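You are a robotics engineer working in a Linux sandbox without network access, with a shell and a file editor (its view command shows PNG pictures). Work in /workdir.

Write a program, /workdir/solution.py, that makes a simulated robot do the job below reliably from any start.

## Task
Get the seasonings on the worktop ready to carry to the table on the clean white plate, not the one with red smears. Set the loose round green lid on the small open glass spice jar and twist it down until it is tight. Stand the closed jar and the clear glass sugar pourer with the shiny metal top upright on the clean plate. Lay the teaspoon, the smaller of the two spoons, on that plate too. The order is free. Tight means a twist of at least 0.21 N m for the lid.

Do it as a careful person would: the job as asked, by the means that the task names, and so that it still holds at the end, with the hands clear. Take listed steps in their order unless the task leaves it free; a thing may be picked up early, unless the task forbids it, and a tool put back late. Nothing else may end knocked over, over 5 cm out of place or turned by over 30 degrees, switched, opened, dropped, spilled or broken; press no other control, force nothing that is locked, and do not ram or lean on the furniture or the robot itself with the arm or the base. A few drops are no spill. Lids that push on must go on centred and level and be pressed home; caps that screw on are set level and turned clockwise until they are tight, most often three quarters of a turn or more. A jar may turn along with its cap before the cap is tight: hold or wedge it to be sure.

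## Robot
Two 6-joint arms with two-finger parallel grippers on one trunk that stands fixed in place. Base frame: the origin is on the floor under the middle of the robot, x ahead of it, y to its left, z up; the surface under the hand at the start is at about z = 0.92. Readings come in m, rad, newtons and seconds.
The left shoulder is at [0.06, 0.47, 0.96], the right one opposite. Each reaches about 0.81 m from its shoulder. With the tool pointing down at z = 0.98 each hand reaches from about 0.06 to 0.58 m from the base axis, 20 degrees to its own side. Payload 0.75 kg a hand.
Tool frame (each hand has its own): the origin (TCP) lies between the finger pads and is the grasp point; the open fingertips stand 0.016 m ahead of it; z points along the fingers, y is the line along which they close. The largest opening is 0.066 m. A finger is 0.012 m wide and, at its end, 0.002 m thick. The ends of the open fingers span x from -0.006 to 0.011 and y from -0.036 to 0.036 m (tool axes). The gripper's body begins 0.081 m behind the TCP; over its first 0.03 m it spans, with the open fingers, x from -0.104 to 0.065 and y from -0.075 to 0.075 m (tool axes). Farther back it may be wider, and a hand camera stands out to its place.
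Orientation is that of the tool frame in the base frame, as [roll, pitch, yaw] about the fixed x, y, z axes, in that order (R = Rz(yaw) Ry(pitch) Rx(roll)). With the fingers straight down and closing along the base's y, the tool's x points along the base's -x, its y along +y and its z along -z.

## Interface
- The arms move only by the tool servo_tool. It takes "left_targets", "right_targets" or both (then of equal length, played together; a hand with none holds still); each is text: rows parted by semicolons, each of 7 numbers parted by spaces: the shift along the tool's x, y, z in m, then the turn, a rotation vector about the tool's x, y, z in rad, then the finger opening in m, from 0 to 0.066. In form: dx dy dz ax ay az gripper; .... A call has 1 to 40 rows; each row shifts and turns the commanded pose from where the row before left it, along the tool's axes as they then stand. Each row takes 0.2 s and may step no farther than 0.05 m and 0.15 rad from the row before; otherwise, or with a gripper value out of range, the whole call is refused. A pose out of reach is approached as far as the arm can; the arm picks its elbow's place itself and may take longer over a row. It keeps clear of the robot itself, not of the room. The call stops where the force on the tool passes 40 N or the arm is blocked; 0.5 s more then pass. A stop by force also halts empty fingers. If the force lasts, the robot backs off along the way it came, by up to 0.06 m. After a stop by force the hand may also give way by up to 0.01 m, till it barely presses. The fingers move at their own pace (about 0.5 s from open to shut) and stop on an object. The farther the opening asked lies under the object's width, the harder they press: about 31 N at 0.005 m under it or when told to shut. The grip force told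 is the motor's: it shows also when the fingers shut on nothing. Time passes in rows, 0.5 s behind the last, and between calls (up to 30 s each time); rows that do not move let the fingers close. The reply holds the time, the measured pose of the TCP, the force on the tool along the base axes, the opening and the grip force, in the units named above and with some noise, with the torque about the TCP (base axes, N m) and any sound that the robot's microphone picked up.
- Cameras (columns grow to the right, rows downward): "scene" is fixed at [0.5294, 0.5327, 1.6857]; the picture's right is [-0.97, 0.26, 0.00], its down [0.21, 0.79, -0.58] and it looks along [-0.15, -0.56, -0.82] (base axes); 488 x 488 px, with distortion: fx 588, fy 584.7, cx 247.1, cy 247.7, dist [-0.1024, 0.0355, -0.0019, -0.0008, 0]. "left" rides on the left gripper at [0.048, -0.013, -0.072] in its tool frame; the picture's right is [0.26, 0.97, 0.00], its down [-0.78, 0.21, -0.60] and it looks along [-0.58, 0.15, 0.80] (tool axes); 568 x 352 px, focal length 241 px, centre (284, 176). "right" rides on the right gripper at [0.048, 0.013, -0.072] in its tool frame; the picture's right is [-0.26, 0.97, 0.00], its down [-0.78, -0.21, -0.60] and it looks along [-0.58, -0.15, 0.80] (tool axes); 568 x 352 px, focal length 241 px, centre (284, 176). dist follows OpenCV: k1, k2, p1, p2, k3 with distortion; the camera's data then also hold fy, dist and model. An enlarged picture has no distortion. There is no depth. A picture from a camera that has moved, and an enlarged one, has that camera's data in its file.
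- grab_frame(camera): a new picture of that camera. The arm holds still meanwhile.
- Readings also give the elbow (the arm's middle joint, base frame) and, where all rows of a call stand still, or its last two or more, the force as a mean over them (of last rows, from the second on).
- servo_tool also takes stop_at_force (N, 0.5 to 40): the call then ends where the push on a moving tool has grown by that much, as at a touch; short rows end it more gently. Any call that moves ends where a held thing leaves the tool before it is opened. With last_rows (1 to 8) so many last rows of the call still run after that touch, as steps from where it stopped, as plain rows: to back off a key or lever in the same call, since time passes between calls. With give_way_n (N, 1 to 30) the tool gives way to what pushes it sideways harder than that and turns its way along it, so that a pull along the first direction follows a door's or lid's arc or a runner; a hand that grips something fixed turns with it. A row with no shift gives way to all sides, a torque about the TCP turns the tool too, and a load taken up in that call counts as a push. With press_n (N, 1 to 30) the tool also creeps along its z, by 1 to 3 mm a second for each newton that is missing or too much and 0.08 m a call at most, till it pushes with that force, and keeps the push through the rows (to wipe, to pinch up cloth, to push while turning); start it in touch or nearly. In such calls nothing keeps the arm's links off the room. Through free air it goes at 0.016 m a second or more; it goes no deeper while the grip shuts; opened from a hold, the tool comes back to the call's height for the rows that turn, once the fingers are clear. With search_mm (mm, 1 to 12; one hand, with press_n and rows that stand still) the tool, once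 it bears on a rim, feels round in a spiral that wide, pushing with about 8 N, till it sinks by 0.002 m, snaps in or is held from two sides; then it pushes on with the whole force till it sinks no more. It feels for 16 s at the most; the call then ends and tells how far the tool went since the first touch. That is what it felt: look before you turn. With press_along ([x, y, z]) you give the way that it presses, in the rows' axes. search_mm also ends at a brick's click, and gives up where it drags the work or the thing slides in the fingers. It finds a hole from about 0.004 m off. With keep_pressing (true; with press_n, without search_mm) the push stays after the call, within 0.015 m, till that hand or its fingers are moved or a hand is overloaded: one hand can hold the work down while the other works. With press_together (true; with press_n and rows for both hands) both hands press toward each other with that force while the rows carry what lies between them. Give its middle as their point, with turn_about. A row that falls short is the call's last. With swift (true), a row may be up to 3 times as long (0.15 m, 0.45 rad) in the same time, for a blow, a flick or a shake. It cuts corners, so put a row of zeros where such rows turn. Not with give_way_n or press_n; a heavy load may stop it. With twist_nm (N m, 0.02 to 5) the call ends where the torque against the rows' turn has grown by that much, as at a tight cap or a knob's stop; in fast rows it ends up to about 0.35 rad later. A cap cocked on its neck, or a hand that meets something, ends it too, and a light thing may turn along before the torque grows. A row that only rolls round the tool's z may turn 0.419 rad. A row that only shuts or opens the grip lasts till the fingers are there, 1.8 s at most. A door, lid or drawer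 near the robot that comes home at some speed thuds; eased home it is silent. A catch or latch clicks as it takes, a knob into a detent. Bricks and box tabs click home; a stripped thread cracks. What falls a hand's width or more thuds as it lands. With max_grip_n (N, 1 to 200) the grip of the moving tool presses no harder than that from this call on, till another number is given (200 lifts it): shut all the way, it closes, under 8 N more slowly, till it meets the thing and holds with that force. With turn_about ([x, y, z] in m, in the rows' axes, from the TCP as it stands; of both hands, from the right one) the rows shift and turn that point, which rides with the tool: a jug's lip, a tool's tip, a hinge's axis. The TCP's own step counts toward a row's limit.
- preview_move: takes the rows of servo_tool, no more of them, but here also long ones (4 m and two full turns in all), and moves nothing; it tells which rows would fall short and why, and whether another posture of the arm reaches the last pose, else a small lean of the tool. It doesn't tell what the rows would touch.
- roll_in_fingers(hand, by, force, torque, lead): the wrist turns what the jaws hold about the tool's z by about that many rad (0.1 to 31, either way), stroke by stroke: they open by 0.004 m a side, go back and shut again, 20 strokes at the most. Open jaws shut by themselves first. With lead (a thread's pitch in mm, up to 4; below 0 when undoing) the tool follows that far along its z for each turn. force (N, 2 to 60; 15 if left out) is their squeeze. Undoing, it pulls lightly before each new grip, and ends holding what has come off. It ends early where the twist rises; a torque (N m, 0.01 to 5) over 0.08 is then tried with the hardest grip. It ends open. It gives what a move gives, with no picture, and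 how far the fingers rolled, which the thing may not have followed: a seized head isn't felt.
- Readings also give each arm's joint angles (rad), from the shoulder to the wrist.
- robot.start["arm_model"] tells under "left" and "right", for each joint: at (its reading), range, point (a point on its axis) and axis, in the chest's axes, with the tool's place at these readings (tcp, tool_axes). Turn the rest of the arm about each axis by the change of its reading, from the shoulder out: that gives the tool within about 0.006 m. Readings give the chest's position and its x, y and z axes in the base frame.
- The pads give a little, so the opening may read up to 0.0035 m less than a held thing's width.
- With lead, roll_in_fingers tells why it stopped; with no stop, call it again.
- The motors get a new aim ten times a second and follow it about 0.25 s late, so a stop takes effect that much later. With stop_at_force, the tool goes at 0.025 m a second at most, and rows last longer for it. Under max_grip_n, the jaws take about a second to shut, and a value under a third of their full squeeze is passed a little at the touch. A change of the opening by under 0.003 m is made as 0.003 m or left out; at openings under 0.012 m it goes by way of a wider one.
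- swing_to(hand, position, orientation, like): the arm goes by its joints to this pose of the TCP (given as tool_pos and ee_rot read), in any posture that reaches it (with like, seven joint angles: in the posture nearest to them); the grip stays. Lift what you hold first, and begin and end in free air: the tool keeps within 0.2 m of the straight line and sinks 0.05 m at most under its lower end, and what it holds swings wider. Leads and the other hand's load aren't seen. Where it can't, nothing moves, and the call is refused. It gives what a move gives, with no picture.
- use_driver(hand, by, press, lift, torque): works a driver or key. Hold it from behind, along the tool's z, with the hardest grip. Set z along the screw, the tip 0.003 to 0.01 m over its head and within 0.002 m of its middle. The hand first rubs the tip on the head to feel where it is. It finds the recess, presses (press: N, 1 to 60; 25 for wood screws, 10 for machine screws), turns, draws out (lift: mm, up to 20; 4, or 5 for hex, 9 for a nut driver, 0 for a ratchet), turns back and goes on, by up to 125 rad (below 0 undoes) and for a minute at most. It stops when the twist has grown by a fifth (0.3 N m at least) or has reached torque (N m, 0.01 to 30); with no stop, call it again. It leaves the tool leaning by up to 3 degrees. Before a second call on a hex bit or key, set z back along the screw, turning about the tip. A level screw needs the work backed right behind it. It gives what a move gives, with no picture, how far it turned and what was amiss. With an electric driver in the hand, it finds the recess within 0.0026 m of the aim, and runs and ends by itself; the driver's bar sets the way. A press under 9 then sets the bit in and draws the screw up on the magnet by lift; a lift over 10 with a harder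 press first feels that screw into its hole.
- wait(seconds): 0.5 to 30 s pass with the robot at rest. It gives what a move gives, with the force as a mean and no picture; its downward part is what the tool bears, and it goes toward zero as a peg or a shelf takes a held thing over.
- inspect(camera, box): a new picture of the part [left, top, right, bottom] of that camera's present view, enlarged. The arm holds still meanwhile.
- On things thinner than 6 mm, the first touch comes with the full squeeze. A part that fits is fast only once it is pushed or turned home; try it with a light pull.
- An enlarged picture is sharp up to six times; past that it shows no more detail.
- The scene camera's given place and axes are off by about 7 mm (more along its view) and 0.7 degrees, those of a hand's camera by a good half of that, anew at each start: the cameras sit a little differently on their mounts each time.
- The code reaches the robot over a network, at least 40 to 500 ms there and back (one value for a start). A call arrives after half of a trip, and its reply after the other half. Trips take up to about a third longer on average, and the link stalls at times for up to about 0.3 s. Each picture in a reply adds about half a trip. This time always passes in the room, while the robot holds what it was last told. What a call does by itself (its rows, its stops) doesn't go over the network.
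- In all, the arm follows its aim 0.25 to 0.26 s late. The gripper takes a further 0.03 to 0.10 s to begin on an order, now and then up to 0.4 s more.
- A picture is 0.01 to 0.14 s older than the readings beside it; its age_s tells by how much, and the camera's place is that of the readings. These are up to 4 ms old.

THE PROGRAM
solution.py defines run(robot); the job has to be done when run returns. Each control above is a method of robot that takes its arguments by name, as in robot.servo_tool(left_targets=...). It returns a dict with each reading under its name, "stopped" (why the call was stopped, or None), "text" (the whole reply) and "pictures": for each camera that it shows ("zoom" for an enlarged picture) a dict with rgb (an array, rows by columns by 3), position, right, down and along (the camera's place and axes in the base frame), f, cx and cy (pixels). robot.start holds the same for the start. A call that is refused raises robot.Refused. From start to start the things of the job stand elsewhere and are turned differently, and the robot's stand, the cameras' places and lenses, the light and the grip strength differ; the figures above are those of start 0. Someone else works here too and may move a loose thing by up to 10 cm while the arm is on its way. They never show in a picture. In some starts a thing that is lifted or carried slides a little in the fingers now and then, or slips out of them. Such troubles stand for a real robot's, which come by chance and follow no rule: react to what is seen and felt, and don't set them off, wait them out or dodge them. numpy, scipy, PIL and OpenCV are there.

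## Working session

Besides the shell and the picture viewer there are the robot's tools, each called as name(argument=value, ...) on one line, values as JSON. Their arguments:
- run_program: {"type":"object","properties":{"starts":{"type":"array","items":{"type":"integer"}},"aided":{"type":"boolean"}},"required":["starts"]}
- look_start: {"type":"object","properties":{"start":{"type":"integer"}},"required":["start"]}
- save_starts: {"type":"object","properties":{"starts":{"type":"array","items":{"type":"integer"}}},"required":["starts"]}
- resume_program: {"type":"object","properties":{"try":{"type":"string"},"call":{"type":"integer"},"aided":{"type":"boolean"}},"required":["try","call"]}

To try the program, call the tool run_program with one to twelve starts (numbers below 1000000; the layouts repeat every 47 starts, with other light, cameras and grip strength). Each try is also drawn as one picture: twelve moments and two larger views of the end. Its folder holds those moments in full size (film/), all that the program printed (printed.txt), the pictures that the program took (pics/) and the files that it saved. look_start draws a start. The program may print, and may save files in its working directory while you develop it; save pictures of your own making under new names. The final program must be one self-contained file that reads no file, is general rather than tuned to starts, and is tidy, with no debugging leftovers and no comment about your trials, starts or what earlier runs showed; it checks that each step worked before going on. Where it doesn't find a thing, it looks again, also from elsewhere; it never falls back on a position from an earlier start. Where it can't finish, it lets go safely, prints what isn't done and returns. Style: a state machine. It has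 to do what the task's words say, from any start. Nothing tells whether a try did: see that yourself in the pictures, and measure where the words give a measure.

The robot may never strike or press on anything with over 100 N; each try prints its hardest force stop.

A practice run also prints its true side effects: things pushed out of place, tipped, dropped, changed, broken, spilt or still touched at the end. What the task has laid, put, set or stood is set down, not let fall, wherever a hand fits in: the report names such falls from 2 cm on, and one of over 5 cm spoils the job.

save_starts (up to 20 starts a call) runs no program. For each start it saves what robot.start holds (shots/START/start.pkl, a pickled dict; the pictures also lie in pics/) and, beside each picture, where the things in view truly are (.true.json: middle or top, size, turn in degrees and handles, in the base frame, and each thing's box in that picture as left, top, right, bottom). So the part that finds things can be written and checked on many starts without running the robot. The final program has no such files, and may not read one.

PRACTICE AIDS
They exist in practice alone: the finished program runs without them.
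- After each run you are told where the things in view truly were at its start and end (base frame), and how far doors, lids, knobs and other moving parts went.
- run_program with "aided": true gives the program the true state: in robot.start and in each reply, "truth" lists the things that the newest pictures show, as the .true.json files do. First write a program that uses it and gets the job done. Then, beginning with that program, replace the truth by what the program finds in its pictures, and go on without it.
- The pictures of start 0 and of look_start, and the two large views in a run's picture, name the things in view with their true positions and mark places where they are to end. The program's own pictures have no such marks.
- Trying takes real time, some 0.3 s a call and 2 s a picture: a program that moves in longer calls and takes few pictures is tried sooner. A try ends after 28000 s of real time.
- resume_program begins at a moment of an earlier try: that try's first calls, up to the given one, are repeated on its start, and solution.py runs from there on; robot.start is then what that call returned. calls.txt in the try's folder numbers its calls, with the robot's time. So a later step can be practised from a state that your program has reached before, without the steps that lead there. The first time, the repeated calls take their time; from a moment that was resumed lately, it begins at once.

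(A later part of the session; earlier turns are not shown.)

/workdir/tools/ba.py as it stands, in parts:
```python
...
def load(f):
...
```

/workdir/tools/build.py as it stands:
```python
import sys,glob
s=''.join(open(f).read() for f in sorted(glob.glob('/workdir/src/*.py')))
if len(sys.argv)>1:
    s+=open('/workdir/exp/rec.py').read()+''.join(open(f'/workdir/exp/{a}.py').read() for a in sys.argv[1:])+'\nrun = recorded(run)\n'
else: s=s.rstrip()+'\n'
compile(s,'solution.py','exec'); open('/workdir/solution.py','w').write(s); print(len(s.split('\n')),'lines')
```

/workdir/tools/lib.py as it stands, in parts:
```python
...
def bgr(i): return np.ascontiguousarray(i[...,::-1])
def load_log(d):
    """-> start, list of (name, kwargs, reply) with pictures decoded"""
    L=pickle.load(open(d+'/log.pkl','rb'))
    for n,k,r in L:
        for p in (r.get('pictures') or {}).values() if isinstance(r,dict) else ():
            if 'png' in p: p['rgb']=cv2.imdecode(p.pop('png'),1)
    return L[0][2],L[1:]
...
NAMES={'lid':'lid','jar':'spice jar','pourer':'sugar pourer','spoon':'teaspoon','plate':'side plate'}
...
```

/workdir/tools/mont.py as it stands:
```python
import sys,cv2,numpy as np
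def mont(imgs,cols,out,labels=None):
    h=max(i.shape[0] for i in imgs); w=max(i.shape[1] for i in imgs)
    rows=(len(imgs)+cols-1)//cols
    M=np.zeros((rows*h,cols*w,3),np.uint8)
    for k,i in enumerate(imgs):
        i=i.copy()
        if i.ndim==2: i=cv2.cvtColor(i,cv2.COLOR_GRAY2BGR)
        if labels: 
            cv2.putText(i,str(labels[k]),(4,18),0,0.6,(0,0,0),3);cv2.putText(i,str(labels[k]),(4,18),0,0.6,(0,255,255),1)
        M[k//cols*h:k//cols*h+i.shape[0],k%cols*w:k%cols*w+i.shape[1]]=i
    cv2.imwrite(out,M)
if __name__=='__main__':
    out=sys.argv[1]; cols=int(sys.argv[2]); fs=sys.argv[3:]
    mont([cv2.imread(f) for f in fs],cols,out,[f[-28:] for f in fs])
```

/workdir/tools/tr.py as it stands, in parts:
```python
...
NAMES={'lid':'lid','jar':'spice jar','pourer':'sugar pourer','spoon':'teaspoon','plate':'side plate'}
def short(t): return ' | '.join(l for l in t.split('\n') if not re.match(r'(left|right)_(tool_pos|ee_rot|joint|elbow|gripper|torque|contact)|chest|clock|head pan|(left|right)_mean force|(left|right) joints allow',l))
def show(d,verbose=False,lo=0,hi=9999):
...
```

```bash
cd /workdir && export OMP_NUM_THREADS=1 OPENBLAS_NUM_THREADS=1; (python3 tools/dry.py $(seq 0 19) > /tmp/d0.txt &); python3 tools/dry.py $(seq 20 39) > /tmp/d1.txt; sleep 8; cat /tmp/d0.txt /tmp/d1.txt | sed -E 's/ [a-z]+:X\([0-9]+s\) \|/ X/g; s/ [0-9]+s \|/ |/g; s/ \([-0-9. ]+\)//g'
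```

```text
0 spo:l 0.7 p0.0 | jar:r 1.1 p0.8 | cap 0.4 0.0 | jar:l 2.2 p0.9 | pou:l 2.8 p1.1 | OK
1 spo:l 4.6 p0.7 | jar:r 1.1 p0.8 | cap 0.4 0.0 | jar:l 2.6 p0.9 | pou:l 2.2 p1.1 | OK
2 spo:l 2.0 p0.5 | jar:r 1.6 p0.8 | cap 0.5 0.7 | jar:l 2.2 p0.8 | pou:l 1.8 p0.8 | OK
3 X spo:r 4.8 p0.5 | spo:l 1.1 p0.5 | jar:r 2.2 p0.8 | cap 1.1 0.1 | jar:l 2.3 p0.9 | X X pou:l 5.2 p1.1 | OK
4 spo:r 4.4 p0.7 | jar:r 2.0 p0.8 | cap 0.6 0.0 | jar:r 3.0 p1.0 | pou:r 2.3 p1.0 | OK
5 spo:r 3.2 p0.7 | jar:r 1.2 p0.8 | cap 0.6 0.0 | jar:l 2.1 p0.9 | pou:r 2.2 p1.0 | OK
6 X spo:r 2.2 p0.3 | spo:l 0.7 p0.3 | jar:r 1.1 p0.8 | cap 0.4 0.0 | jar:l 2.2 p0.9 | pou:l 2.1 p1.0 | OK
7 X X spo:l 8.3 p0.7 | jar:r 2.1 p0.8 | cap 1.1 0.1 | jar:l 2.3 p0.9 | pou:r 4.0 p1.1 | OK
8 X X spo:l 11.3 p0.8 | jar:r 1.4 p0.8 | cap 0.7 0.1 | jar:l 2.4 p0.9 | pou:l 3.0 p1.1 | OK
9 spo:l 0.8 p0.3 | jar:r 1.2 p0.8 | cap 0.5 0.0 | jar:l 2.0 p0.8 | pou:l 2.1 p1.0 | OK
10 spo:l 1.1 p0.3 | jar:r 1.5 p0.8 | cap 0.4 0.0 | jar:l 2.2 p0.9 | pou:r 3.3 p1.1 | OK
11 spo:l 1.5 p0.5 | jar:r 1.3 p0.8 | cap 0.7 0.0 | jar:l 2.1 p0.9 | pou:l 2.3 p1.0 | OK
12 X X spo:l 9.3 p0.8 | jar:r 2.1 p0.8 | cap 0.7 0.0 | jar:l 2.1 p0.9 | pou:l 3.3 p1.1 | OK
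13 X spo:r 2.4 p0.3 | spo:l 0.8 p0.0 | jar:r 1.4 p0.8 | cap 0.4 0.0 | jar:l 2.1 p0.9 | pou:r 2.6 p1.1 | OK
14 spo:l 1.7 p0.5 | jar:r 1.0 p0.8 | cap 0.4 0.0 | jar:l 2.3 p0.9 | pou:l 2.4 p1.1 | OK
15 spo:l 2.1 p0.2 | jar:r 1.1 p0.8 | cap 0.4 0.0 | jar:l 2.2 p0.9 | pou:l 3.1 p1.1 | OK
16 X spo:r 2.0 p0.3 | spo:l 1.0 p0.3 | jar:r 1.3 p0.8 | cap 0.4 0.0 | jar:l 2.2 p0.9 | pou:l 2.7 p1.1 | OK
17 X spo:r 2.3 p0.0 | spo:l 0.8 p0.3 | jar:r 1.1 p0.8 | cap 0.4 0.0 | jar:l 2.2 p0.9 | pou:r 2.8 p1.1 | OK
18 spo:l 1.6 p0.5 | jar:r 1.1 p0.8 | cap 0.4 0.0 | jar:l 2.2 p0.9 | pou:l 2.5 p1.1 | OK
19 X spo:r 3.7 p0.5 | spo:l 3.9 p0.3 | jar:r 1.6 p0.8 | cap 0.6 0.0 | jar:l 2.4 p0.9 | pou:l 1.8 p0.8 | OK
20 spo:r 2.0 p0.5 | jar:r 1.3 p0.8 | cap 0.6 0.0 | jar:l 2.2 p0.9 | pou:r 2.1 p0.8 | OK
21 spo:l 1.9 p0.5 | jar:r 1.0 p0.8 | cap 0.4 0.0 | jar:l 2.5 p0.9 | pou:r 2.3 p1.1 | OK
22 spo:l 3.3 p0.7 | jar:r 1.0 p0.8 | cap 0.4 0.0 | jar:l 2.5 p0.9 | pou:l 1.9 p0.8 | OK
23 X spo:r 2.3 p0.0 | spo:l 1.0 p0.3 | jar:r 1.4 p0.8 | cap 0.4 0.0 | jar:l 2.1 p0.9 | pou:l 2.2 p1.0 | OK
24 X spo:r 2.3 p0.0 | spo:l 1.0 p0.3 | jar:r 1.3 p0.8 | cap 0.5 0.0 | jar:l 2.1 p0.8 | pou:l 3.2 p1.1 | OK
25 X spo:r 3.8 p0.7 | spo:l 0.7 p0.3 | jar:r 1.1 p0.8 | cap 0.4 0.0 | jar:l 2.3 p0.9 | pou:l 1.8 p0.8 | OK
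26 spo:l 1.8 p0.5 | jar:r 1.5 p0.8 | cap 0.4 0.0 | jar:l 2.5 p0.9 | X X pou:r 5.3 p1.1 | OK
27 spo:l 1.3 p0.5 | jar:r 1.5 p0.8 | cap 0.7 0.1 | jar:l 2.2 p0.9 | pou:l 2.1 p1.0 | OK
28 spo:r 4.5 p0.7 | jar:r 1.1 p0.8 | cap 0.5 0.0 | jar:r 2.2 p0.9 | pou:r 2.3 p1.0 | OK
29 spo:l 1.1 p0.5 | jar:r 1.5 p0.8 | cap 0.7 0.1 | jar:l 2.4 p0.9 | pou:l 3.3 p1.1 | OK
30 spo:l 4.0 p0.7 | jar:r 2.3 p0.8 | cap 0.5 0.0 | jar:l 2.3 p0.9 | pou:l 1.9 p0.8 | OK
31 spo:l 1.6 p0.5 | jar:r 1.3 p0.8 | cap 0.7 0.0 | jar:l 2.5 p0.9 | pou:l 2.6 p1.1 | OK
32 spo:l 0.8 p0.3 | jar:r 1.4 p0.8 | cap 0.7 0.1 | jar:l 2.2 p0.9 | pou:l 2.1 p1.0 | OK
33 X spo:r 2.0 p0.3 | spo:l 0.7 p0.3 | jar:r 1.1 p0.8 | cap 0.4 0.0 | jar:l 2.2 p0.9 | pou:l 4.7 p1.1 | OK
34 X spo:r 3.6 p0.3 | spo:l 1.0 p0.3 | jar:r 1.5 p0.8 | cap 0.7 0.1 | jar:l 2.3 p0.9 | X X pou:l 8.8 p1.1 | OK
35 spo:l 1.3 p0.5 | jar:r 1.5 p0.8 | cap 0.5 0.7 | jar:l 2.1 p0.8 | pou:l 1.8 p0.8 | OK
36 spo:l 3.0 p0.7 | jar:r 1.0 p0.8 | cap 0.4 0.0 | jar:l 2.4 p0.9 | pou:l 2.0 p1.0 | OK
37 X spo:r 3.1 p0.7 | spo:l 1.0 p0.3 | jar:r 1.5 p0.8 | cap 0.7 0.1 | jar:l 2.3 p0.9 | pou:l 2.3 p1.1 | OK
38 spo:l 0.6 p0.0 | jar:r 1.4 p0.8 | cap 0.5 0.0 | jar:l 1.9 p0.8 | pou:l 2.1 p1.0 | OK
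39 spo:r 1.9 p0.5 | jar:r 1.4 p0.8 | cap 0.7 0.0 | jar:r 2.5 p0.9 | pou:r 2.4 p1.1 | OK
```

```bash
cd /workdir && python3 tools/build.py dev
```

```text
1690 lines
```

run_program(starts=[3,8,34,37,33,32], aided=true)

```text
start 3: the program ran to its end; ended at 639 s after 355 calls; force stops 0; side effects: none; picture: runs/024_start3/film.png
truly, at the start (base frame, m): teaspoon middle [0.434, -0.101, 0.927], turned -5.0 degrees; side plate middle [0.456, 0.172, 0.93], turned -12.0 degrees; spice jar middle [0.563, -0.106, 0.97], turned 32.0 degrees; sugar pourer middle [0.66, 0.057, 0.987], turned -9.0 degrees; lid middle [0.53, -0.25, 0.929], turned -90.0 degrees
truly, at the end (base frame, m): teaspoon middle [0.411, 0.164, 0.937], turned 103.0 degrees; side plate middle [0.456, 0.172, 0.93], turned -12.0 degrees; spice jar middle [0.457, 0.21, 0.976], turned 65.0 degrees; sugar pourer middle [0.471, 0.145, 0.994], turned 1.0 degrees; lid middle [0.457, 0.21, 1.021], turned -136.0 degrees
truly, parts that move: kitchen scale tare button slides from 0 (shut) to 2 (open) mm: -0 at the start, -0 to -0 on the way, -0 at the end; kettle switch turns from 0 (shut) to 14 (open) degrees: 0 at the start, 0 to 0 on the way, 0 at the end; top drawer slides from 0 (shut) to 585 (open) mm: 0 at the start, 0 to 0 on the way, 0 at the end; left hot plate heat dial turns from 210 (shut) to 0 (open) degrees: 210 at the start, 210 to 210 on the way, 210 at the end; kettle lid turns from 0 (shut) to 82 (open) degrees: -0 at the start, -0 to -0 on the way, -0 at the end
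In lay_spoon: the left arm was stopped: stopped in row 18 (left hand): the held thing left the tool; the commanded pose is now the measured one.

start 8: the program ran to its end; ended at 397 s after 262 calls; force stops 0; side effects: none; picture: runs/024_start8/film.png
truly, at the start (base frame, m): teaspoon middle [0.492, -0.03, 0.927], turned -168.0 degrees; side plate middle [0.428, 0.214, 0.93], turned 169.0 degrees; spice jar middle [0.472, -0.119, 0.97], turned 180.0 degrees; sugar pourer middle [0.64, 0.084, 0.987], turned 107.0 degrees; lid middle [0.48, -0.2, 0.929], turned -90.0 degrees; dishwasher tablet middle [0.597, -0.192, 0.931], turned -86.0 degrees; dishwasher tablet middle [0.596, -0.233, 0.931], turned -96.0 degrees; coffee tin lid middle [0.655, -0.095, 0.988], turned -90.0 degrees; tablet dish middle [0.615, -0.23, 0.934], turned -90.0 degrees; ground coffee tin middle [0.655, -0.095, 0.955], turned -90.0 degrees; dishwasher tablet middle [0.635, -0.21, 0.931], turned -82.0 degrees; dishwasher tablet middle [0.632, -0.262, 0.931], turned -102.0 degrees
truly, at the end (base frame, m): teaspoon middle [0.382, 0.224, 0.938], turned -112.0 degrees; side plate middle [0.428, 0.214, 0.93], turned 169.0 degrees; spice jar middle [0.443, 0.248, 0.976], turned -147.0 degrees; sugar pourer middle [0.428, 0.182, 0.994], turned 102.0 degrees; lid middle [0.443, 0.248, 1.021], turned 18.0 degrees
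truly, parts that move: kitchen scale tare button slides from 0 (shut) to 2 (open) mm: -0 at the start, -0 to -0 on the way, -0 at the end; top drawer slides from 0 (shut) to 585 (open) mm: 0 at the start, 0 to 0 on the way, 0 at the end; kettle switch turns from 0 (shut) to 14 (open) degrees: 0 at the start, 0 to 0 on the way, 0 at the end; kettle lid turns from 0 (shut) to 82 (open) degrees: -0 at the start, -0 to -0 on the way, -0 at the end; left hot plate heat dial turns from 210 (shut) to 0 (open) degrees: 210 at the start, 210 to 210 on the way, 210 at the end; store cupboard drawer slides from 0 (shut) to 585 (open) mm: 0 at the start, 0 to 0 on the way, 0 at the end

start 34: the program ran to its end; ended at 461 s after 341 calls; force stops 0; side effects: none; picture: runs/024_start34/film.png
truly, at the start (base frame, m): teaspoon middle [0.395, -0.142, 0.927], turned -81.0 degrees; side plate middle [0.397, 0.146, 0.93], turned -3.0 degrees; spice jar middle [0.508, -0.074, 0.97], turned 124.0 degrees; sugar pourer middle [0.633, 0.01, 0.987], turned -147.0 degrees; lid middle [0.48, -0.2, 0.929], turned -90.0 degrees; dishwasher tablet middle [0.597, -0.192, 0.931], turned -86.0 degrees; dishwasher tablet middle [0.596, -0.233, 0.931], turned -96.0 degrees; coffee tin lid middle [0.655, -0.095, 0.988], turned -90.0 degrees; tablet dish middle [0.615, -0.23, 0.934], turned -90.0 degrees; dishwasher tablet middle [0.635, -0.21, 0.931], turned -82.0 degrees; ground coffee tin middle [0.655, -0.095, 0.955], turned -90.0 degrees; dishwasher tablet middle [0.632, -0.262, 0.931], turned -102.0 degrees
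truly, at the end (base frame, m): teaspoon middle [0.354, 0.14, 0.937], turned -78.0 degrees; side plate middle [0.397, 0.146, 0.93], turned -3.0 degrees; spice jar middle [0.388, 0.186, 0.976], turned 141.0 degrees; sugar pourer middle [0.633, 0.01, 0.987], turned -147.0 degrees; lid middle [0.388, 0.186, 1.021], turned -81.0 degrees
truly, parts that move: kitchen scale tare button slides from 0 (shut) to 2 (open) mm: -0 at the start, -0 to -0 on the way, -0 at the end; top drawer slides from 0 (shut) to 585 (open) mm: 0 at the start, 0 to 0 on the way, 0 at the end; kettle switch turns from 0 (shut) to 14 (open) degrees: 0 at the start, 0 to 0 on the way, 0 at the end; kettle lid turns from 0 (shut) to 82 (open) degrees: -0 at the start, -0 to -0 on the way, -0 at the end; left hot plate heat dial turns from 210 (shut) to 0 (open) degrees: 210 at the start, 210 to 210 on the way, 210 at the end; store cupboard drawer slides from 0 (shut) to 585 (open) mm: 0 at the start, 0 to 0 on the way, 0 at the end; second drawer slides from 0 (shut) to 585 (open) mm: 0 at the start, 0 to 0 on the way, 0 at the end
In lay_spoon: the spoon isn't in the fingers as it should be.
In stand_pourer: there is no free way for the pourer.
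In stand_pourer: there is no free way for the pourer.
In stand_pourer: there is no free way for the pourer.
In stand_pourer: there is no free way for the pourer.
In stand_pourer: there is no free way for the pourer.
In stand_pourer: there is no free way for the pourer.
In stand_pourer: there is no free way for the pourer.
In stand_pourer: there is no free way for the pourer.
Not done: the sugar pourer on the plate.

start 37: the program ran to its end; ended at 727 s after 423 calls; force stops 1, the hardest at 40 N; side effects: side plate was pushed out of place; picture: runs/024_start37/film.png
truly, at the start (base frame, m): teaspoon middle [0.452, -0.027, 0.927], turned -146.0 degrees; side plate middle [0.398, 0.292, 0.93], turned 70.0 degrees; spice jar middle [0.512, -0.117, 0.97], turned -10.0 degrees; sugar pourer middle [0.622, 0.085, 0.987], turned 153.0 degrees; lid middle [0.48, -0.2, 0.929], turned -90.0 degrees; dishwasher tablet middle [0.597, -0.192, 0.931], turned -86.0 degrees; coffee tin lid middle [0.655, -0.095, 0.988], turned -90.0 degrees; dishwasher tablet middle [0.596, -0.233, 0.931], turned -96.0 degrees; ground coffee tin middle [0.655, -0.095, 0.955], turned -90.0 degrees; tablet dish middle [0.615, -0.23, 0.934], turned -90.0 degrees; dishwasher tablet middle [0.635, -0.21, 0.931], turned -82.0 degrees; mug middle [0.648, 0.225, 0.967], turned 155.0 degrees; tumbler middle [0.605, 0.345, 0.966], turned -90.0 degrees
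truly, at the end (base frame, m): teaspoon middle [0.332, 0.429, 0.937], turned 110.0 degrees; side plate middle [0.37, 0.445, 0.93], turned 77.0 degrees; spice jar middle [0.38, 0.482, 0.976], turned -10.0 degrees; sugar pourer middle [0.385, 0.421, 0.994], turned 177.0 degrees; lid middle [0.38, 0.482, 1.021], turned -100.0 degrees
truly, parts that move: kitchen scale tare button slides from 0 (shut) to 2 (open) mm: -0 at the start, -0 to -0 on the way, -0 at the end; top drawer slides from 0 (shut) to 585 (open) mm: 0 at the start, 0 to 0 on the way, 0 at the end; kettle switch turns from 0 (shut) to 14 (open) degrees: 0 at the start, 0 to 0 on the way, 0 at the end; kettle lid turns from 0 (shut) to 82 (open) degrees: -0 at the start, -0 to -0 on the way, -0 at the end; left hot plate heat dial turns from 210 (shut) to 0 (open) degrees: 210 at the start, 210 to 210 on the way, 210 at the end; right hot plate heat dial turns from 210 (shut) to 0 (open) degrees: 210 at the start, 210 to 210 on the way, 210 at the end; store cupboard drawer slides from 0 (shut) to 585 (open) mm: 0 at the start, 0 to 0 on the way, 0 at the end
In stand_jar: there is no way to set the jar down.

start 33: the program ran to its end; ended at 586 s after 308 calls; force stops 0; side effects: none; picture: runs/024_start33/film.png
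truly, at the start (base frame, m): teaspoon middle [0.368, -0.042, 0.927], turned 31.0 degrees; side plate middle [0.361, 0.242, 0.93], turned 179.0 degrees; spice jar middle [0.5, -0.098, 0.97], turned 161.0 degrees; sugar pourer middle [0.593, -0.023, 0.987], turned -54.0 degrees; lid middle [0.43, -0.25, 0.929], turned -90.0 degrees; tumbler middle [0.555, 0.295, 0.966], turned -90.0 degrees; mug middle [0.598, 0.175, 0.967], turned 155.0 degrees; coffee tin lid middle [0.605, -0.145, 0.988], turned -90.0 degrees; dishwasher tablet middle [0.547, -0.242, 0.931], turned -86.0 degrees; ground coffee tin middle [0.605, -0.145, 0.955], turned -90.0 degrees; dishwasher tablet middle [0.546, -0.283, 0.931], turned -96.0 degrees; tablet dish middle [0.565, -0.28, 0.934], turned -90.0 degrees; dishwasher tablet middle [0.585, -0.26, 0.931], turned -82.0 degrees; spoon middle [0.35, 0.55, 0.929], turned -90.0 degrees; espresso cup middle [0.605, 0.39, 0.948], turned -140.0 degrees; dishwasher tablet middle [0.582, -0.312, 0.931], turned -102.0 degrees
truly, at the end (base frame, m): teaspoon middle [0.317, 0.235, 0.937], turned 101.0 degrees; side plate middle [0.361, 0.242, 0.93], turned 179.0 degrees; spice jar middle [0.363, 0.278, 0.976], turned -164.0 degrees; sugar pourer middle [0.377, 0.214, 0.994], turned -33.0 degrees; lid middle [0.363, 0.278, 1.021], turned -10.0 degrees; spoon middle [0.35, 0.55, 0.929], turned -90.0 degrees
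truly, parts that move: kitchen scale tare button slides from 0 (shut) to 2 (open) mm: -0 at the start, -0 to -0 on the way, -0 at the end; kettle lid turns from 0 (shut) to 82 (open) degrees: -0 at the start, -0 to -0 on the way, -0 at the end; kettle switch turns from 0 (shut) to 14 (open) degrees: 0 at the start, 0 to 0 on the way, 0 at the end; top drawer slides from 0 (shut) to 585 (open) mm: 0 at the start, 0 to 0 on the way, 0 at the end; left hot plate heat dial turns from 210 (shut) to 0 (open) degrees: 210 at the start, 210 to 210 on the way, 210 at the end; store cupboard drawer slides from 0 (shut) to 585 (open) mm: 0 at the start, 0 to 0 on the way, 0 at the end

start 32: the program ran to its end; ended at 405 s after 271 calls; force stops 0; side effects: none; picture: runs/024_start32/film.png
truly, at the start (base frame, m): teaspoon middle [0.381, 0.023, 0.927], turned 149.0 degrees; side plate middle [0.416, 0.281, 0.93], turned -176.0 degrees; spice jar middle [0.47, -0.123, 0.97], turned 162.0 degrees; sugar pourer middle [0.52, 0.018, 0.987], turned 83.0 degrees; lid middle [0.48, -0.2, 0.929], turned -90.0 degrees; dishwasher tablet middle [0.597, -0.192, 0.931], turned -86.0 degrees; coffee tin lid middle [0.655, -0.095, 0.988], turned -90.0 degrees; dishwasher tablet middle [0.596, -0.233, 0.931], turned -96.0 degrees; tablet dish middle [0.615, -0.23, 0.934], turned -90.0 degrees; ground coffee tin middle [0.655, -0.095, 0.955], turned -90.0 degrees; dishwasher tablet middle [0.635, -0.21, 0.931], turned -82.0 degrees; mug middle [0.648, 0.225, 0.967], turned 155.0 degrees; tumbler middle [0.605, 0.345, 0.966], turned -90.0 degrees; dishwasher tablet middle [0.632, -0.262, 0.931], turned -102.0 degrees
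truly, at the end (base frame, m): teaspoon middle [0.371, 0.274, 0.937], turned 101.0 degrees; side plate middle [0.416, 0.281, 0.93], turned -176.0 degrees; spice jar middle [0.415, 0.319, 0.976], turned -157.0 degrees; sugar pourer middle [0.43, 0.252, 0.994], turned 97.0 degrees; lid middle [0.415, 0.319, 1.021], turned 16.0 degrees
truly, parts that move: kitchen scale tare button slides from 0 (shut) to 2 (open) mm: -0 at the start, -0 to -0 on the way, -0 at the end; top drawer slides from 0 (shut) to 585 (open) mm: 0 at the start, 0 to 0 on the way, 0 at the end; kettle switch turns from 0 (shut) to 14 (open) degrees: 0 at the start, 0 to 0 on the way, 0 at the end; kettle lid turns from 0 (shut) to 82 (open) degrees: -0 at the start, -0 to -0 on the way, -0 at the end; left hot plate heat dial turns from 210 (shut) to 0 (open) degrees: 210 at the start, 210 to 210 on the way, 210 at the end; store cupboard drawer slides from 0 (shut) to 585 (open) mm: 0 at the start, 0 to 0 on the way, 0 at the end
```

```bash
cd /workdir && python3 tools/sum.py runs/024_* && python3 tools/tr.py runs/024_start37 200 423 | cut -c1-230
```

```text
024_start3 spo:r5 spo:l1 MOVED spo@80(-1,-85) spo:l3 RECOVER@96 spo:l1 jar:r2 f107 sank12 refused@208 f89 T1.7:10 f85 T3.5:11 f87 T5.0:45 jar:l2 pou:l8 | tilts [16, 0, 0, 0] lid-jar 45
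024_start32 spo:l1 jar:r1 f107 sank11 refused@128 f89 T1.7:10 f91 T3.5:11 f88 T4.8:49 jar:l2 pou:l2 | tilts [2, 0, 0, 0] lid-jar 45
024_start33 spo:r2 spo:l1 jar:r1 f112 sank1 f85 T1.7:12 f86 T3.5:11 f85 T4.7:53 jar:l2 pou:r2 pou:l2 | tilts [2, 0, 0, 0] lid-jar 45
024_start34 spo:r4 RECOVER@59 spo:l3 jar:r2 f106 sank1 f85 T1.7:11 f86 T3.5:14 f85 T4.7:51 jar:l3 RECOVER@257 RECOVER@269 RECOVER@281 RECOVER@293 RECOVER@305 RECOVER@317 RECOVER@329 | tilts [3, 0, 0, 0] lid-jar 45
024_start37 spo:r3 spo:l1 jar:r2 f107 sank12 refused@155 f90 T1.7:10 f86 T3.5:13 f85 T4.8:45 jar:l3 MOVED spo@243(-42,48) MOVED spo@247(-1,-22) RECOVER@247 down+29@255 again pla@264 0.21/12 jar:l5 pou:l4 again spo@380 0.25/20 | tilts [32, 0, 0, 0] lid-jar 45
024_start8 spo:l15 rolled jar:r1 f112 sank11 f87 T1.7:11 f86 T3.5:9 f85 T4.7:47 jar:l3 down+4@217 pou:l3 | tilts [24, 0, 0, 0] lid-jar 45
211 369s stroke lid torques=[12, 12, 4, 8, 10, 30, 32, 31, 39, 42, 45] turned=4.783
217 385s state look_again
222 394s again jar score=0.791 shift=[-3.  4.  0.] err=[-1.9  2.6] z50 tilt 0
222 394s state stand_jar
222 394s plan jar cost=3.111 left goal=[396. 332.  35.] p0.90
233 411s at grasp jar miss=[ 0.4  0.2 -0.6 -0.3 -0.   0.2] err=[-1.9  2.6]
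234 413s shut jar width=41.1 miss=[ 0.7  0.6 -0.8 -0.2  0.1  0.3]
236 425s carried jar width=37.2 miss=[-1.8 -1.5  3.9 -1.7 -0.6 -0.2]
     rv: pla 0.01/2.4, spo 0.06/1.6
240 427s carried jar width=37.2 miss=[-1.9 -1.1  3.4 -1.6 -0.5 -0. ]
     rv: pla 0.02/2.4, spo 0.04/1.6
243 427s moved spoon score=0.04 new=0.256 shift=[ -41.8   47.9 2131.2]
244 430s carried jar width=37.2 miss=[-1.4  1.1  3.4 -1.  -0.2  0.3]
     rv: pla 0.01/2.6, spo 0.19/1.8
247 430s moved spoon score=0.193 new=0.387 shift=[   -1.5   -21.7 -2068. ]
247 430s trouble 
247 430s state recover
254 servo_tool >> stops so far: 1, the hardest at 40 N | stopped in row 2 (left hand): the force on the tool passed its limit at 40 N (the readings are from after the stop); the commanded pose is now the measured one
255 servo_tool >> stops so far: 1, the hardest at 40 N
255 454s down jar width=37.2 miss=[ 0.6 -2.3 29.1 -3.2 -1.7  0.4]
256 servo_tool >> stops so far: 1, the hardest at 40 N
257 servo_tool >> stops so far: 1, the hardest at 40 N
257 458s placed jar goal=[ 401. -119.  -60.] z50 tilt 0
258 swing_to >> stops so far: 1, the hardest at 40 N
259 servo_tool >> stops so far: 1, the hardest at 40 N
260 servo_tool >> stops so far: 1, the hardest at 40 N
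261 servo_tool >> stops so far: 1, the hardest at 40 N
261 468s state look_again
264 468s again plate score=0.209 shift=[-32.5 141.6   0. ] err=[ -6.4 -10.3] z10 tilt 0
265 servo_tool >> stops so far: 1, the hardest at 40 N
267 servo_tool >> stops so far: 1, the hardest at 40 N
269 servo_tool >> stops so far: 1, the hardest at 40 N
271 servo_tool >> stops so far: 1, the hardest at 40 N
273 servo_tool >> stops so far: 1, the hardest at 40 N
275 servo_tool >> stops so far: 1, the hardest at 40 N
277 servo_tool >> stops so far: 1, the hardest at 40 N
279 servo_tool >> stops so far: 1, the hardest at 40 N
281 servo_tool >> stops so far: 1, the hardest at 40 N
283 servo_tool >> stops so far: 1, the hardest at 40 N
284 servo_tool >> stops so far: 1, the hardest at 40 N
286 servo_tool >> stops so far: 1, the hardest at 40 N
288 servo_tool >> stops so far: 1, the hardest at 40 N
290 servo_tool >> stops so far: 1, the hardest at 40 N
292 servo_tool >> stops so far: 1, the hardest at 40 N
294 servo_tool >> stops so far: 1, the hardest at 40 N
296 servo_tool >> stops so far: 1, the hardest at 40 N
298 servo_tool >> stops so far: 1, the hardest at 40 N
300 servo_tool >> stops so far: 1, the hardest at 40 N
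302 servo_tool >> stops so far: 1, the hardest at 40 N
306 542s again plate score=0.691 shift=[-28.6 154.    0. ] err=[-2.5  2.1] z10 tilt 0
309 542s again jar score=0.808 shift=[  5.  -12.2   0. ] err=[-1.9  2.4] z50 tilt 0
312 542s again pourer score=0.763 shift=[-0.7  0.5  0. ] err=[-1.5  1.1] z67 tilt 0
315 542s again spoon score=0.586 shift=[ 20.3 126.7 -88. ] err=[-1.6  5.1] z17 tilt 32
315 542s state stand_jar
315 542s plan jar cost=4.856 left goal=[377. 484. -55.] p0.90
316 servo_tool >> stops so far: 1, the hardest at 40 N
320 servo_tool >> stops so far: 1, the hardest at 40 N
324 servo_tool >> stops so far: 1, the hardest at 40 N
324 562s at grasp jar miss=[-0.  -0.1  1.2 -0.  -0.3  0. ] err=[-1.9  2.4]
325 servo_tool >> stops so far: 1, the hardest at 40 N
325 564s shut jar width=41.1 miss=[ 0.1 -0.3  1.2 -0.  -0.2  0.2]
326 servo_tool >> stops so far: 1, the hardest at 40 N
327 servo_tool >> stops so far: 1, the hardest at 40 N
327 581s carried jar width=41.1 miss=[-1.  -0.9 -1.   0.3  0.4 -0.1]
331 servo_tool >> stops so far: 1, the hardest at 40 N
332 servo_tool >> stops so far: 1, the hardest at 40 N
333 servo_tool >> stops so far: 1, the hardest at 40 N
     rv: spo 0.19/0.9
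333 587s down jar width=41.1 miss=[ 0.5  0.   2.8 -0.3 -0.3  0.7]
334 servo_tool >> stops so far: 1, the hardest at 40 N
335 servo_tool >> stops so far: 1, the hardest at 40 N
335 592s placed jar goal=[377. 484. -55.] z56 tilt 0
335 592s state look_again
336 servo_tool >> stops so far: 1, the hardest at 40 N
337 servo_tool >> stops so far: 1, the hardest at 40 N
340 599s again jar score=0.617 shift=[ 0.  -1.1  0. ] err=[-2.5  1.2] z56 tilt 0
340 599s state stand_pourer
340 599s plan pourer cost=3.944 left goal=[383. 420.  -9.] p1.10
341 servo_tool >> stops so far: 1, the hardest at 40 N
345 servo_tool >> stops so far: 1, the hardest at 40 N
349 servo_tool >> stops so far: 1, the hardest at 40 N
350 servo_tool >> stops so far: 1, the hardest at 40 N
350 614s at grasp pourer miss=[ 0.4  0.5  0.1 -0.5 -0.2  0.3] err=[-1.5  1.1]
351 servo_tool >> stops so far: 1, the hardest at 40 N
351 615s shut pourer width=26.3 miss=[ 0.7  0.3 -0.2 -0.8 -0.3  0.3]
352 servo_tool >> stops so far: 1, the hardest at 40 N
353 servo_tool >> stops so far: 1, the hardest at 40 N
353 626s carried pourer width=26.0 miss=[-0.6 -0.2 -1.1  0.1  0.1  0. ]
357 servo_tool >> stops so far: 1, the hardest at 40 N
358 servo_tool >> stops so far: 1, the hardest at 40 N
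359 servo_tool >> stops so far: 1, the hardest at 40 N
360 servo_tool >> stops so far: 1, the hardest at 40 N
361 servo_tool >> stops so far: 1, the hardest at 40 N
     rv: pla 0.28/1.6
361 635s down pourer width=26.0 miss=[ 0.4  0.9 -0.2 -0.1 -0.8  0.5]
362 servo_tool >> stops so far: 1, the hardest at 40 N
363 servo_tool >> stops so far: 1, the hardest at 40 N
363 639s placed pourer goal=[383. 420.  -9.] z74 tilt 0
363 639s state look_again
364 servo_tool >> stops so far: 1, the hardest at 40 N
365 servo_tool >> stops so far: 1, the hardest at 40 N
368 645s again pourer score=0.631 shift=[ 1.8 -1.   0. ] err=[-0.2 -1.7] z74 tilt 0
368 645s state check
371 645s again plate score=0.435 shift=[-1.2 -1.7  0. ] err=[-3.7  0.4] z10 tilt 0
374 645s again jar score=0.633 shift=[0.2 0.  0. ] err=[-2.3  1.2] z56 tilt 0
377 645s again pourer score=0.632 shift=[1.  1.1 0. ] err=[ 0.8 -0.6] z74 tilt 0
380 645s again spoon score=0.245 shift=[ -20.   -2. -252.] err=[-21.6   3.1] z17 tilt 32
381 servo_tool >> stops so far: 1, the hardest at 40 N
383 servo_tool >> stops so far: 1, the hardest at 40 N
385 servo_tool >> stops so far: 1, the hardest at 40 N
387 servo_tool >> stops so far: 1, the hardest at 40 N
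389 servo_tool >> stops so far: 1, the hardest at 40 N
391 servo_tool >> stops so far: 1, the hardest at 40 N
393 servo_tool >> stops so far: 1, the hardest at 40 N
395 servo_tool >> stops so far: 1, the hardest at 40 N
397 servo_tool >> stops so far: 1, the hardest at 40 N
399 servo_tool >> stops so far: 1, the hardest at 40 N
400 servo_tool >> stops so far: 1, the hardest at 40 N
402 servo_tool >> stops so far: 1, the hardest at 40 N
404 servo_tool >> stops so far: 1, the hardest at 40 N
406 servo_tool >> stops so far: 1, the hardest at 40 N
408 servo_tool >> stops so far: 1, the hardest at 40 N
410 servo_tool >> stops so far: 1, the hardest at 40 N
412 servo_tool >> stops so far: 1, the hardest at 40 N
414 servo_tool >> stops so far: 1, the hardest at 40 N
416 servo_tool >> stops so far: 1, the hardest at 40 N
418 servo_tool >> stops so far: 1, the hardest at 40 N
422 725s again spoon score=0.581 shift=[ -1.  -5. 120.] err=[-2.6  0.1] z17 tilt 32
```

View /workdir/runs/024_start37/film.png

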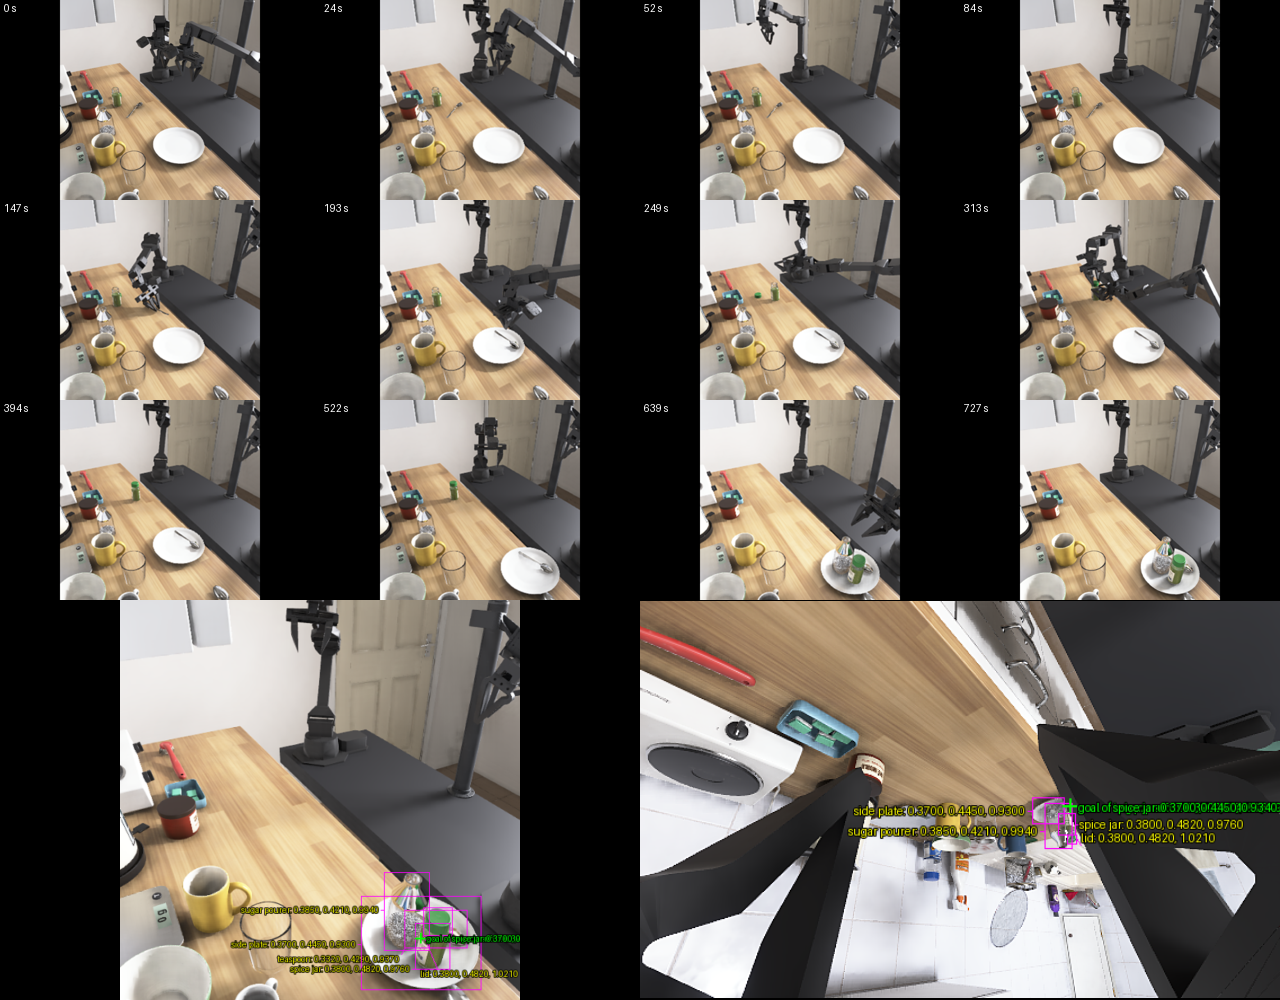

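```bash
cd /workdir && sed -i "s/|chest|clock|/|chest|clock|stops so far|/" tools/tr.py && cat > /tmp/c37.py <<'E'
exec(open('/workdir/tools/lib.py').read())
np.set_printoptions(precision=3)
st,L=load_log('runs/024_start37'); L=[x for x in L if x[0]!='mark']; ims=[]
for i,(n,k,r) in enumerate(L,1):
    if 232<=i<=240 or 252<=i<=255:
        T={t['name']:t for t in r.get('truth') or []}
        print(i,n,k.get('camera'),len(k.get('left_targets','').split(';')),r.get('clock'),list(r['pictures']),r.get('left_tool_pos'),r.get('left_gripper_width'),r.get('left_gripper_force'),r.get('left_contact_force'),[(T[x]['centre'],T[x]['tilt']) for x in('spice jar','side plate') if x in T])
        if 233<=i<=239: ims+=[cv2.resize(bgr(p['rgb']),(426,264)) for p in r['pictures'].values()]
print(len(ims)); cv2.imwrite('/tmp/a.png',np.vstack([np.hstack((ims+[ims[0]*0]*9)[k:k+3]) for k in range(0,len(ims),3)]))
E
python3 /tmp/c37.py
```

```text
232 servo_tool None 2 410.2 [] [0.4025, -0.1187, 0.9906] 0.066 0.1 [2.3, -3.6, 5.9] [([0.403, -0.122, 0.97], 0), ([0.398, 0.292, 0.93], 0)]
233 servo_tool None 2 411.3 [] [0.402, -0.1181, 0.9876] 0.066 0.0 [1.4, -4.3, 5.5] [([0.403, -0.122, 0.97], 0), ([0.398, 0.292, 0.93], 0)]
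234 servo_tool None 2 412.6 [] [0.4023, -0.1178, 0.9874] 0.0411 32.8 [-7.9, 14.7, -0.4] [([0.402, -0.122, 0.97], 0), ([0.398, 0.292, 0.93], 0)]
235 servo_tool None 40 421.4 [] [0.3947, 0.2655, 1.0262] 0.0372 32.7 [8.3, -14.1, -2.6] [([0.407, 0.264, 0.981], 5), ([0.389, 0.379, 0.93], 0)]
236 servo_tool None 14 424.9 [] [0.3936, 0.331, 1.0239] 0.0372 32.5 [9.0, -12.4, -2.4] [([0.406, 0.333, 0.979], 5), ([0.37, 0.444, 0.93], 0)]
237 inspect scene 1 None ['zoom'] None None None None [([0.406, 0.333, 0.979], 5), ([0.37, 0.444, 0.93], 0)]
238 inspect right 1 None ['zoom'] None None None None [([0.406, 0.333, 0.979], 5), ([0.37, 0.444, 0.93], 0)]
239 grab_frame left 1 None ['left'] None None None None [([0.406, 0.333, 0.979], 5), ([0.37, 0.445, 0.93], 0)]
240 servo_tool None 2 427.1 [] [0.3935, 0.3314, 1.0234] 0.0372 32.2 [-7.5, 4.5, -1.6] [([0.406, 0.333, 0.979], 5), ([0.37, 0.445, 0.93], 0)]
252 servo_tool None 2 447.9 [] [0.4019, -0.1189, 1.018] 0.0372 32.7 [10.2, -15.5, 27.2] [([0.407, -0.132, 0.97], 1), ([0.37, 0.445, 0.93], 0)]
253 servo_tool None 2 449.0 [] [0.4013, -0.1187, 1.0175] 0.0372 32.3 [5.0, -6.1, 29.7] [([0.407, -0.132, 0.97], 0), ([0.37, 0.445, 0.93], 0)]
254 servo_tool None 2 450.1 [] [0.4015, -0.1185, 1.0178] 0.0372 32.9 [-1.2, 1.3, -1.0] [([0.407, -0.132, 0.97], 1), ([0.37, 0.445, 0.93], 0)]
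255 servo_tool None 16 453.9 [] [0.4023, -0.1204, 1.0173] 0.0372 32.4 [2.9, -3.4, 9.2] [([0.408, -0.134, 0.97], 0), ([0.37, 0.445, 0.93], 0)]
3
```

View /tmp/a.png

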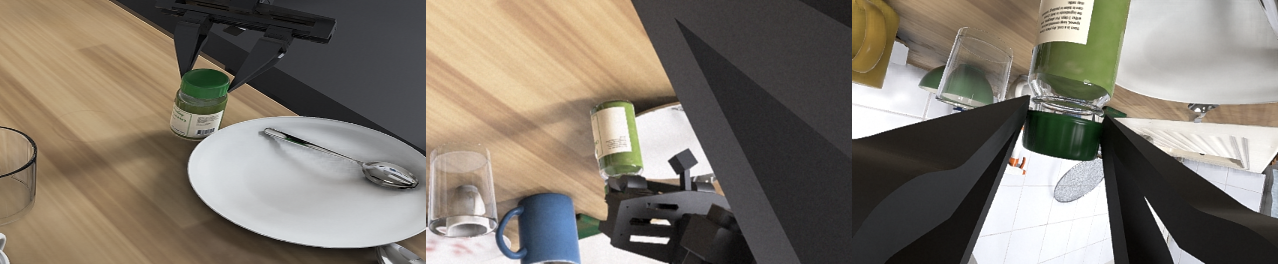

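```bash
cd /workdir && cat > /tmp/slides.py <<'E'
exec(open('/workdir/tools/lib.py').read())
import glob
# true pose of the held thing in the tool, at grasp and after each call of a carry
for d in sorted(glob.glob('runs/01[3-6]_*')+glob.glob('runs/02[0-24]_*')):
    if not os.path.exists(d+'/log.pkl'): continue
    L=pickle.load(open(d+'/log.pkl','rb')); out=[]; held=None; n=0; last=None
    for name,k,r in L[1:]:
        if name=='mark':
            if k['name']=='shut' and last is not None:
                held=k['thing']; side=min(('left','right'),key=lambda s:last[s+'_gripper_width'] if last[s+'_gripper_force']>5 and not(held=='lid' and s=='left') else 1)
                z0=last[side+'_tool_pos'][2]-k['truth'][NAMES[held]]['centre'][2]; t0=last['clock']; w0=k['width']; seq=[]
            if held and (k['name'] in('down','over') or k['name']=='state' and k['state'] in('recover','take_lid')):
                if seq and max(abs(s[0]) for s in seq)>5.5: out.append('%s@%d %s'%(held,n,' '.join('%d/%.0fs/w%.0f/t%d'%s for s in seq)))
                held=None
            continue
        n+=1
        if 'clock' in r and 'left_tool_pos' in r:
            last=r
            T={t['name']:t for t in r.get('truth') or []}
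            if held and NAMES[held] in T and len(seq)<4: seq.append((1e3*(r[side+'_tool_pos'][2]-T[NAMES[held]]['centre'][2]-z0),r['clock']-t0,1e3*(r[side+'_gripper_width']-w0),T[NAMES[held]]['tilt']))
    print(d[5:],out)
E
python3 /tmp/slides.py > /tmp/sl.txt; grep -v '\[\]$' /tmp/sl.txt | cut -c1-330; wc -l < /tmp/sl.txt
```

```text
013_start3 ['spoon@69 5/8s/w-0/t8 5/12s/w-0/t12 5/13s/w-0/t12 5/14s/w-0/t12']
014_start30 ['jar@88 -5/5s/w0/t0 -5/10s/w0/t0 -5/12s/w0/t0']
014_start4 ['spoon@65 -11/9s/w0/t3 -11/12s/w0/t3 -11/17s/w0/t2 -11/19s/w0/t2', 'jar@90 -7/6s/w0/t1 -7/11s/w0/t0 -7/12s/w0/t0 -7/15s/w0/t0']
015_start2 ['spoon@66 -7/9s/w0/t4 -8/12s/w0/t4 -7/14s/w0/t5 -8/15s/w0/t5']
015_start4 ['spoon@57 27/4s/w-5/t5', 'spoon@101 -11/9s/w0/t2 -11/10s/w0/t2 -11/14s/w0/t2 -11/16s/w0/t3', 'jar@130 11/6s/w-0/t9 11/9s/w-0/t8 12/10s/w-0/t8 11/12s/w-0/t8']
015_start7 ['spoon@63 -7/7s/w0/t2 -8/10s/w0/t3 -7/12s/w0/t3']
015_start8 ['spoon@59 5/7s/w-3/t70']
016_start22 ['spoon@64 -15/9s/w0/t2 -16/13s/w0/t1 -15/15s/w0/t2 -15/17s/w0/t2']
020_start11 ['pourer@253 -4/6s/w0/t1 -5/9s/w0/t1 -5/10s/w0/t1 -5/12s/w0/t0']
021_start14 ['jar@213 6/8s/w0/t3 7/11s/w0/t4 6/12s/w0/t3 6/14s/w0/t4']
021_start17 ['pourer@267 -7/8s/w0/t1 -6/10s/w0/t1 -7/11s/w0/t1 -7/13s/w0/t1']
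021_start18 ['pourer@250 26/2s/w-26/t0']
021_start20 ['spoon@65 -8/8s/w0/t0 -7/12s/w0/t0 -7/13s/w0/t0 -8/14s/w0/t1']
022_start23 ['jar@117 8/4s/w0/t0 8/7s/w0/t0 7/10s/w0/t0']
022_start24 ['pourer@257 34/4s/w-25/t0']
022_start31 ['pourer@243 22/6s/w-0/t1 22/10s/w-0/t1 22/11s/w-0/t0 22/13s/w-0/t1']
024_start3 ['spoon@96 35/5s/w-5/t18', 'pourer@335 7/6s/w0/t1 8/10s/w0/t1 8/12s/w0/t0 8/14s/w0/t1']
024_start37 ['jar@247 27/9s/w-4/t5 27/12s/w-4/t5 27/14s/w-4/t5 27/18s/w-4/t4']
41
```

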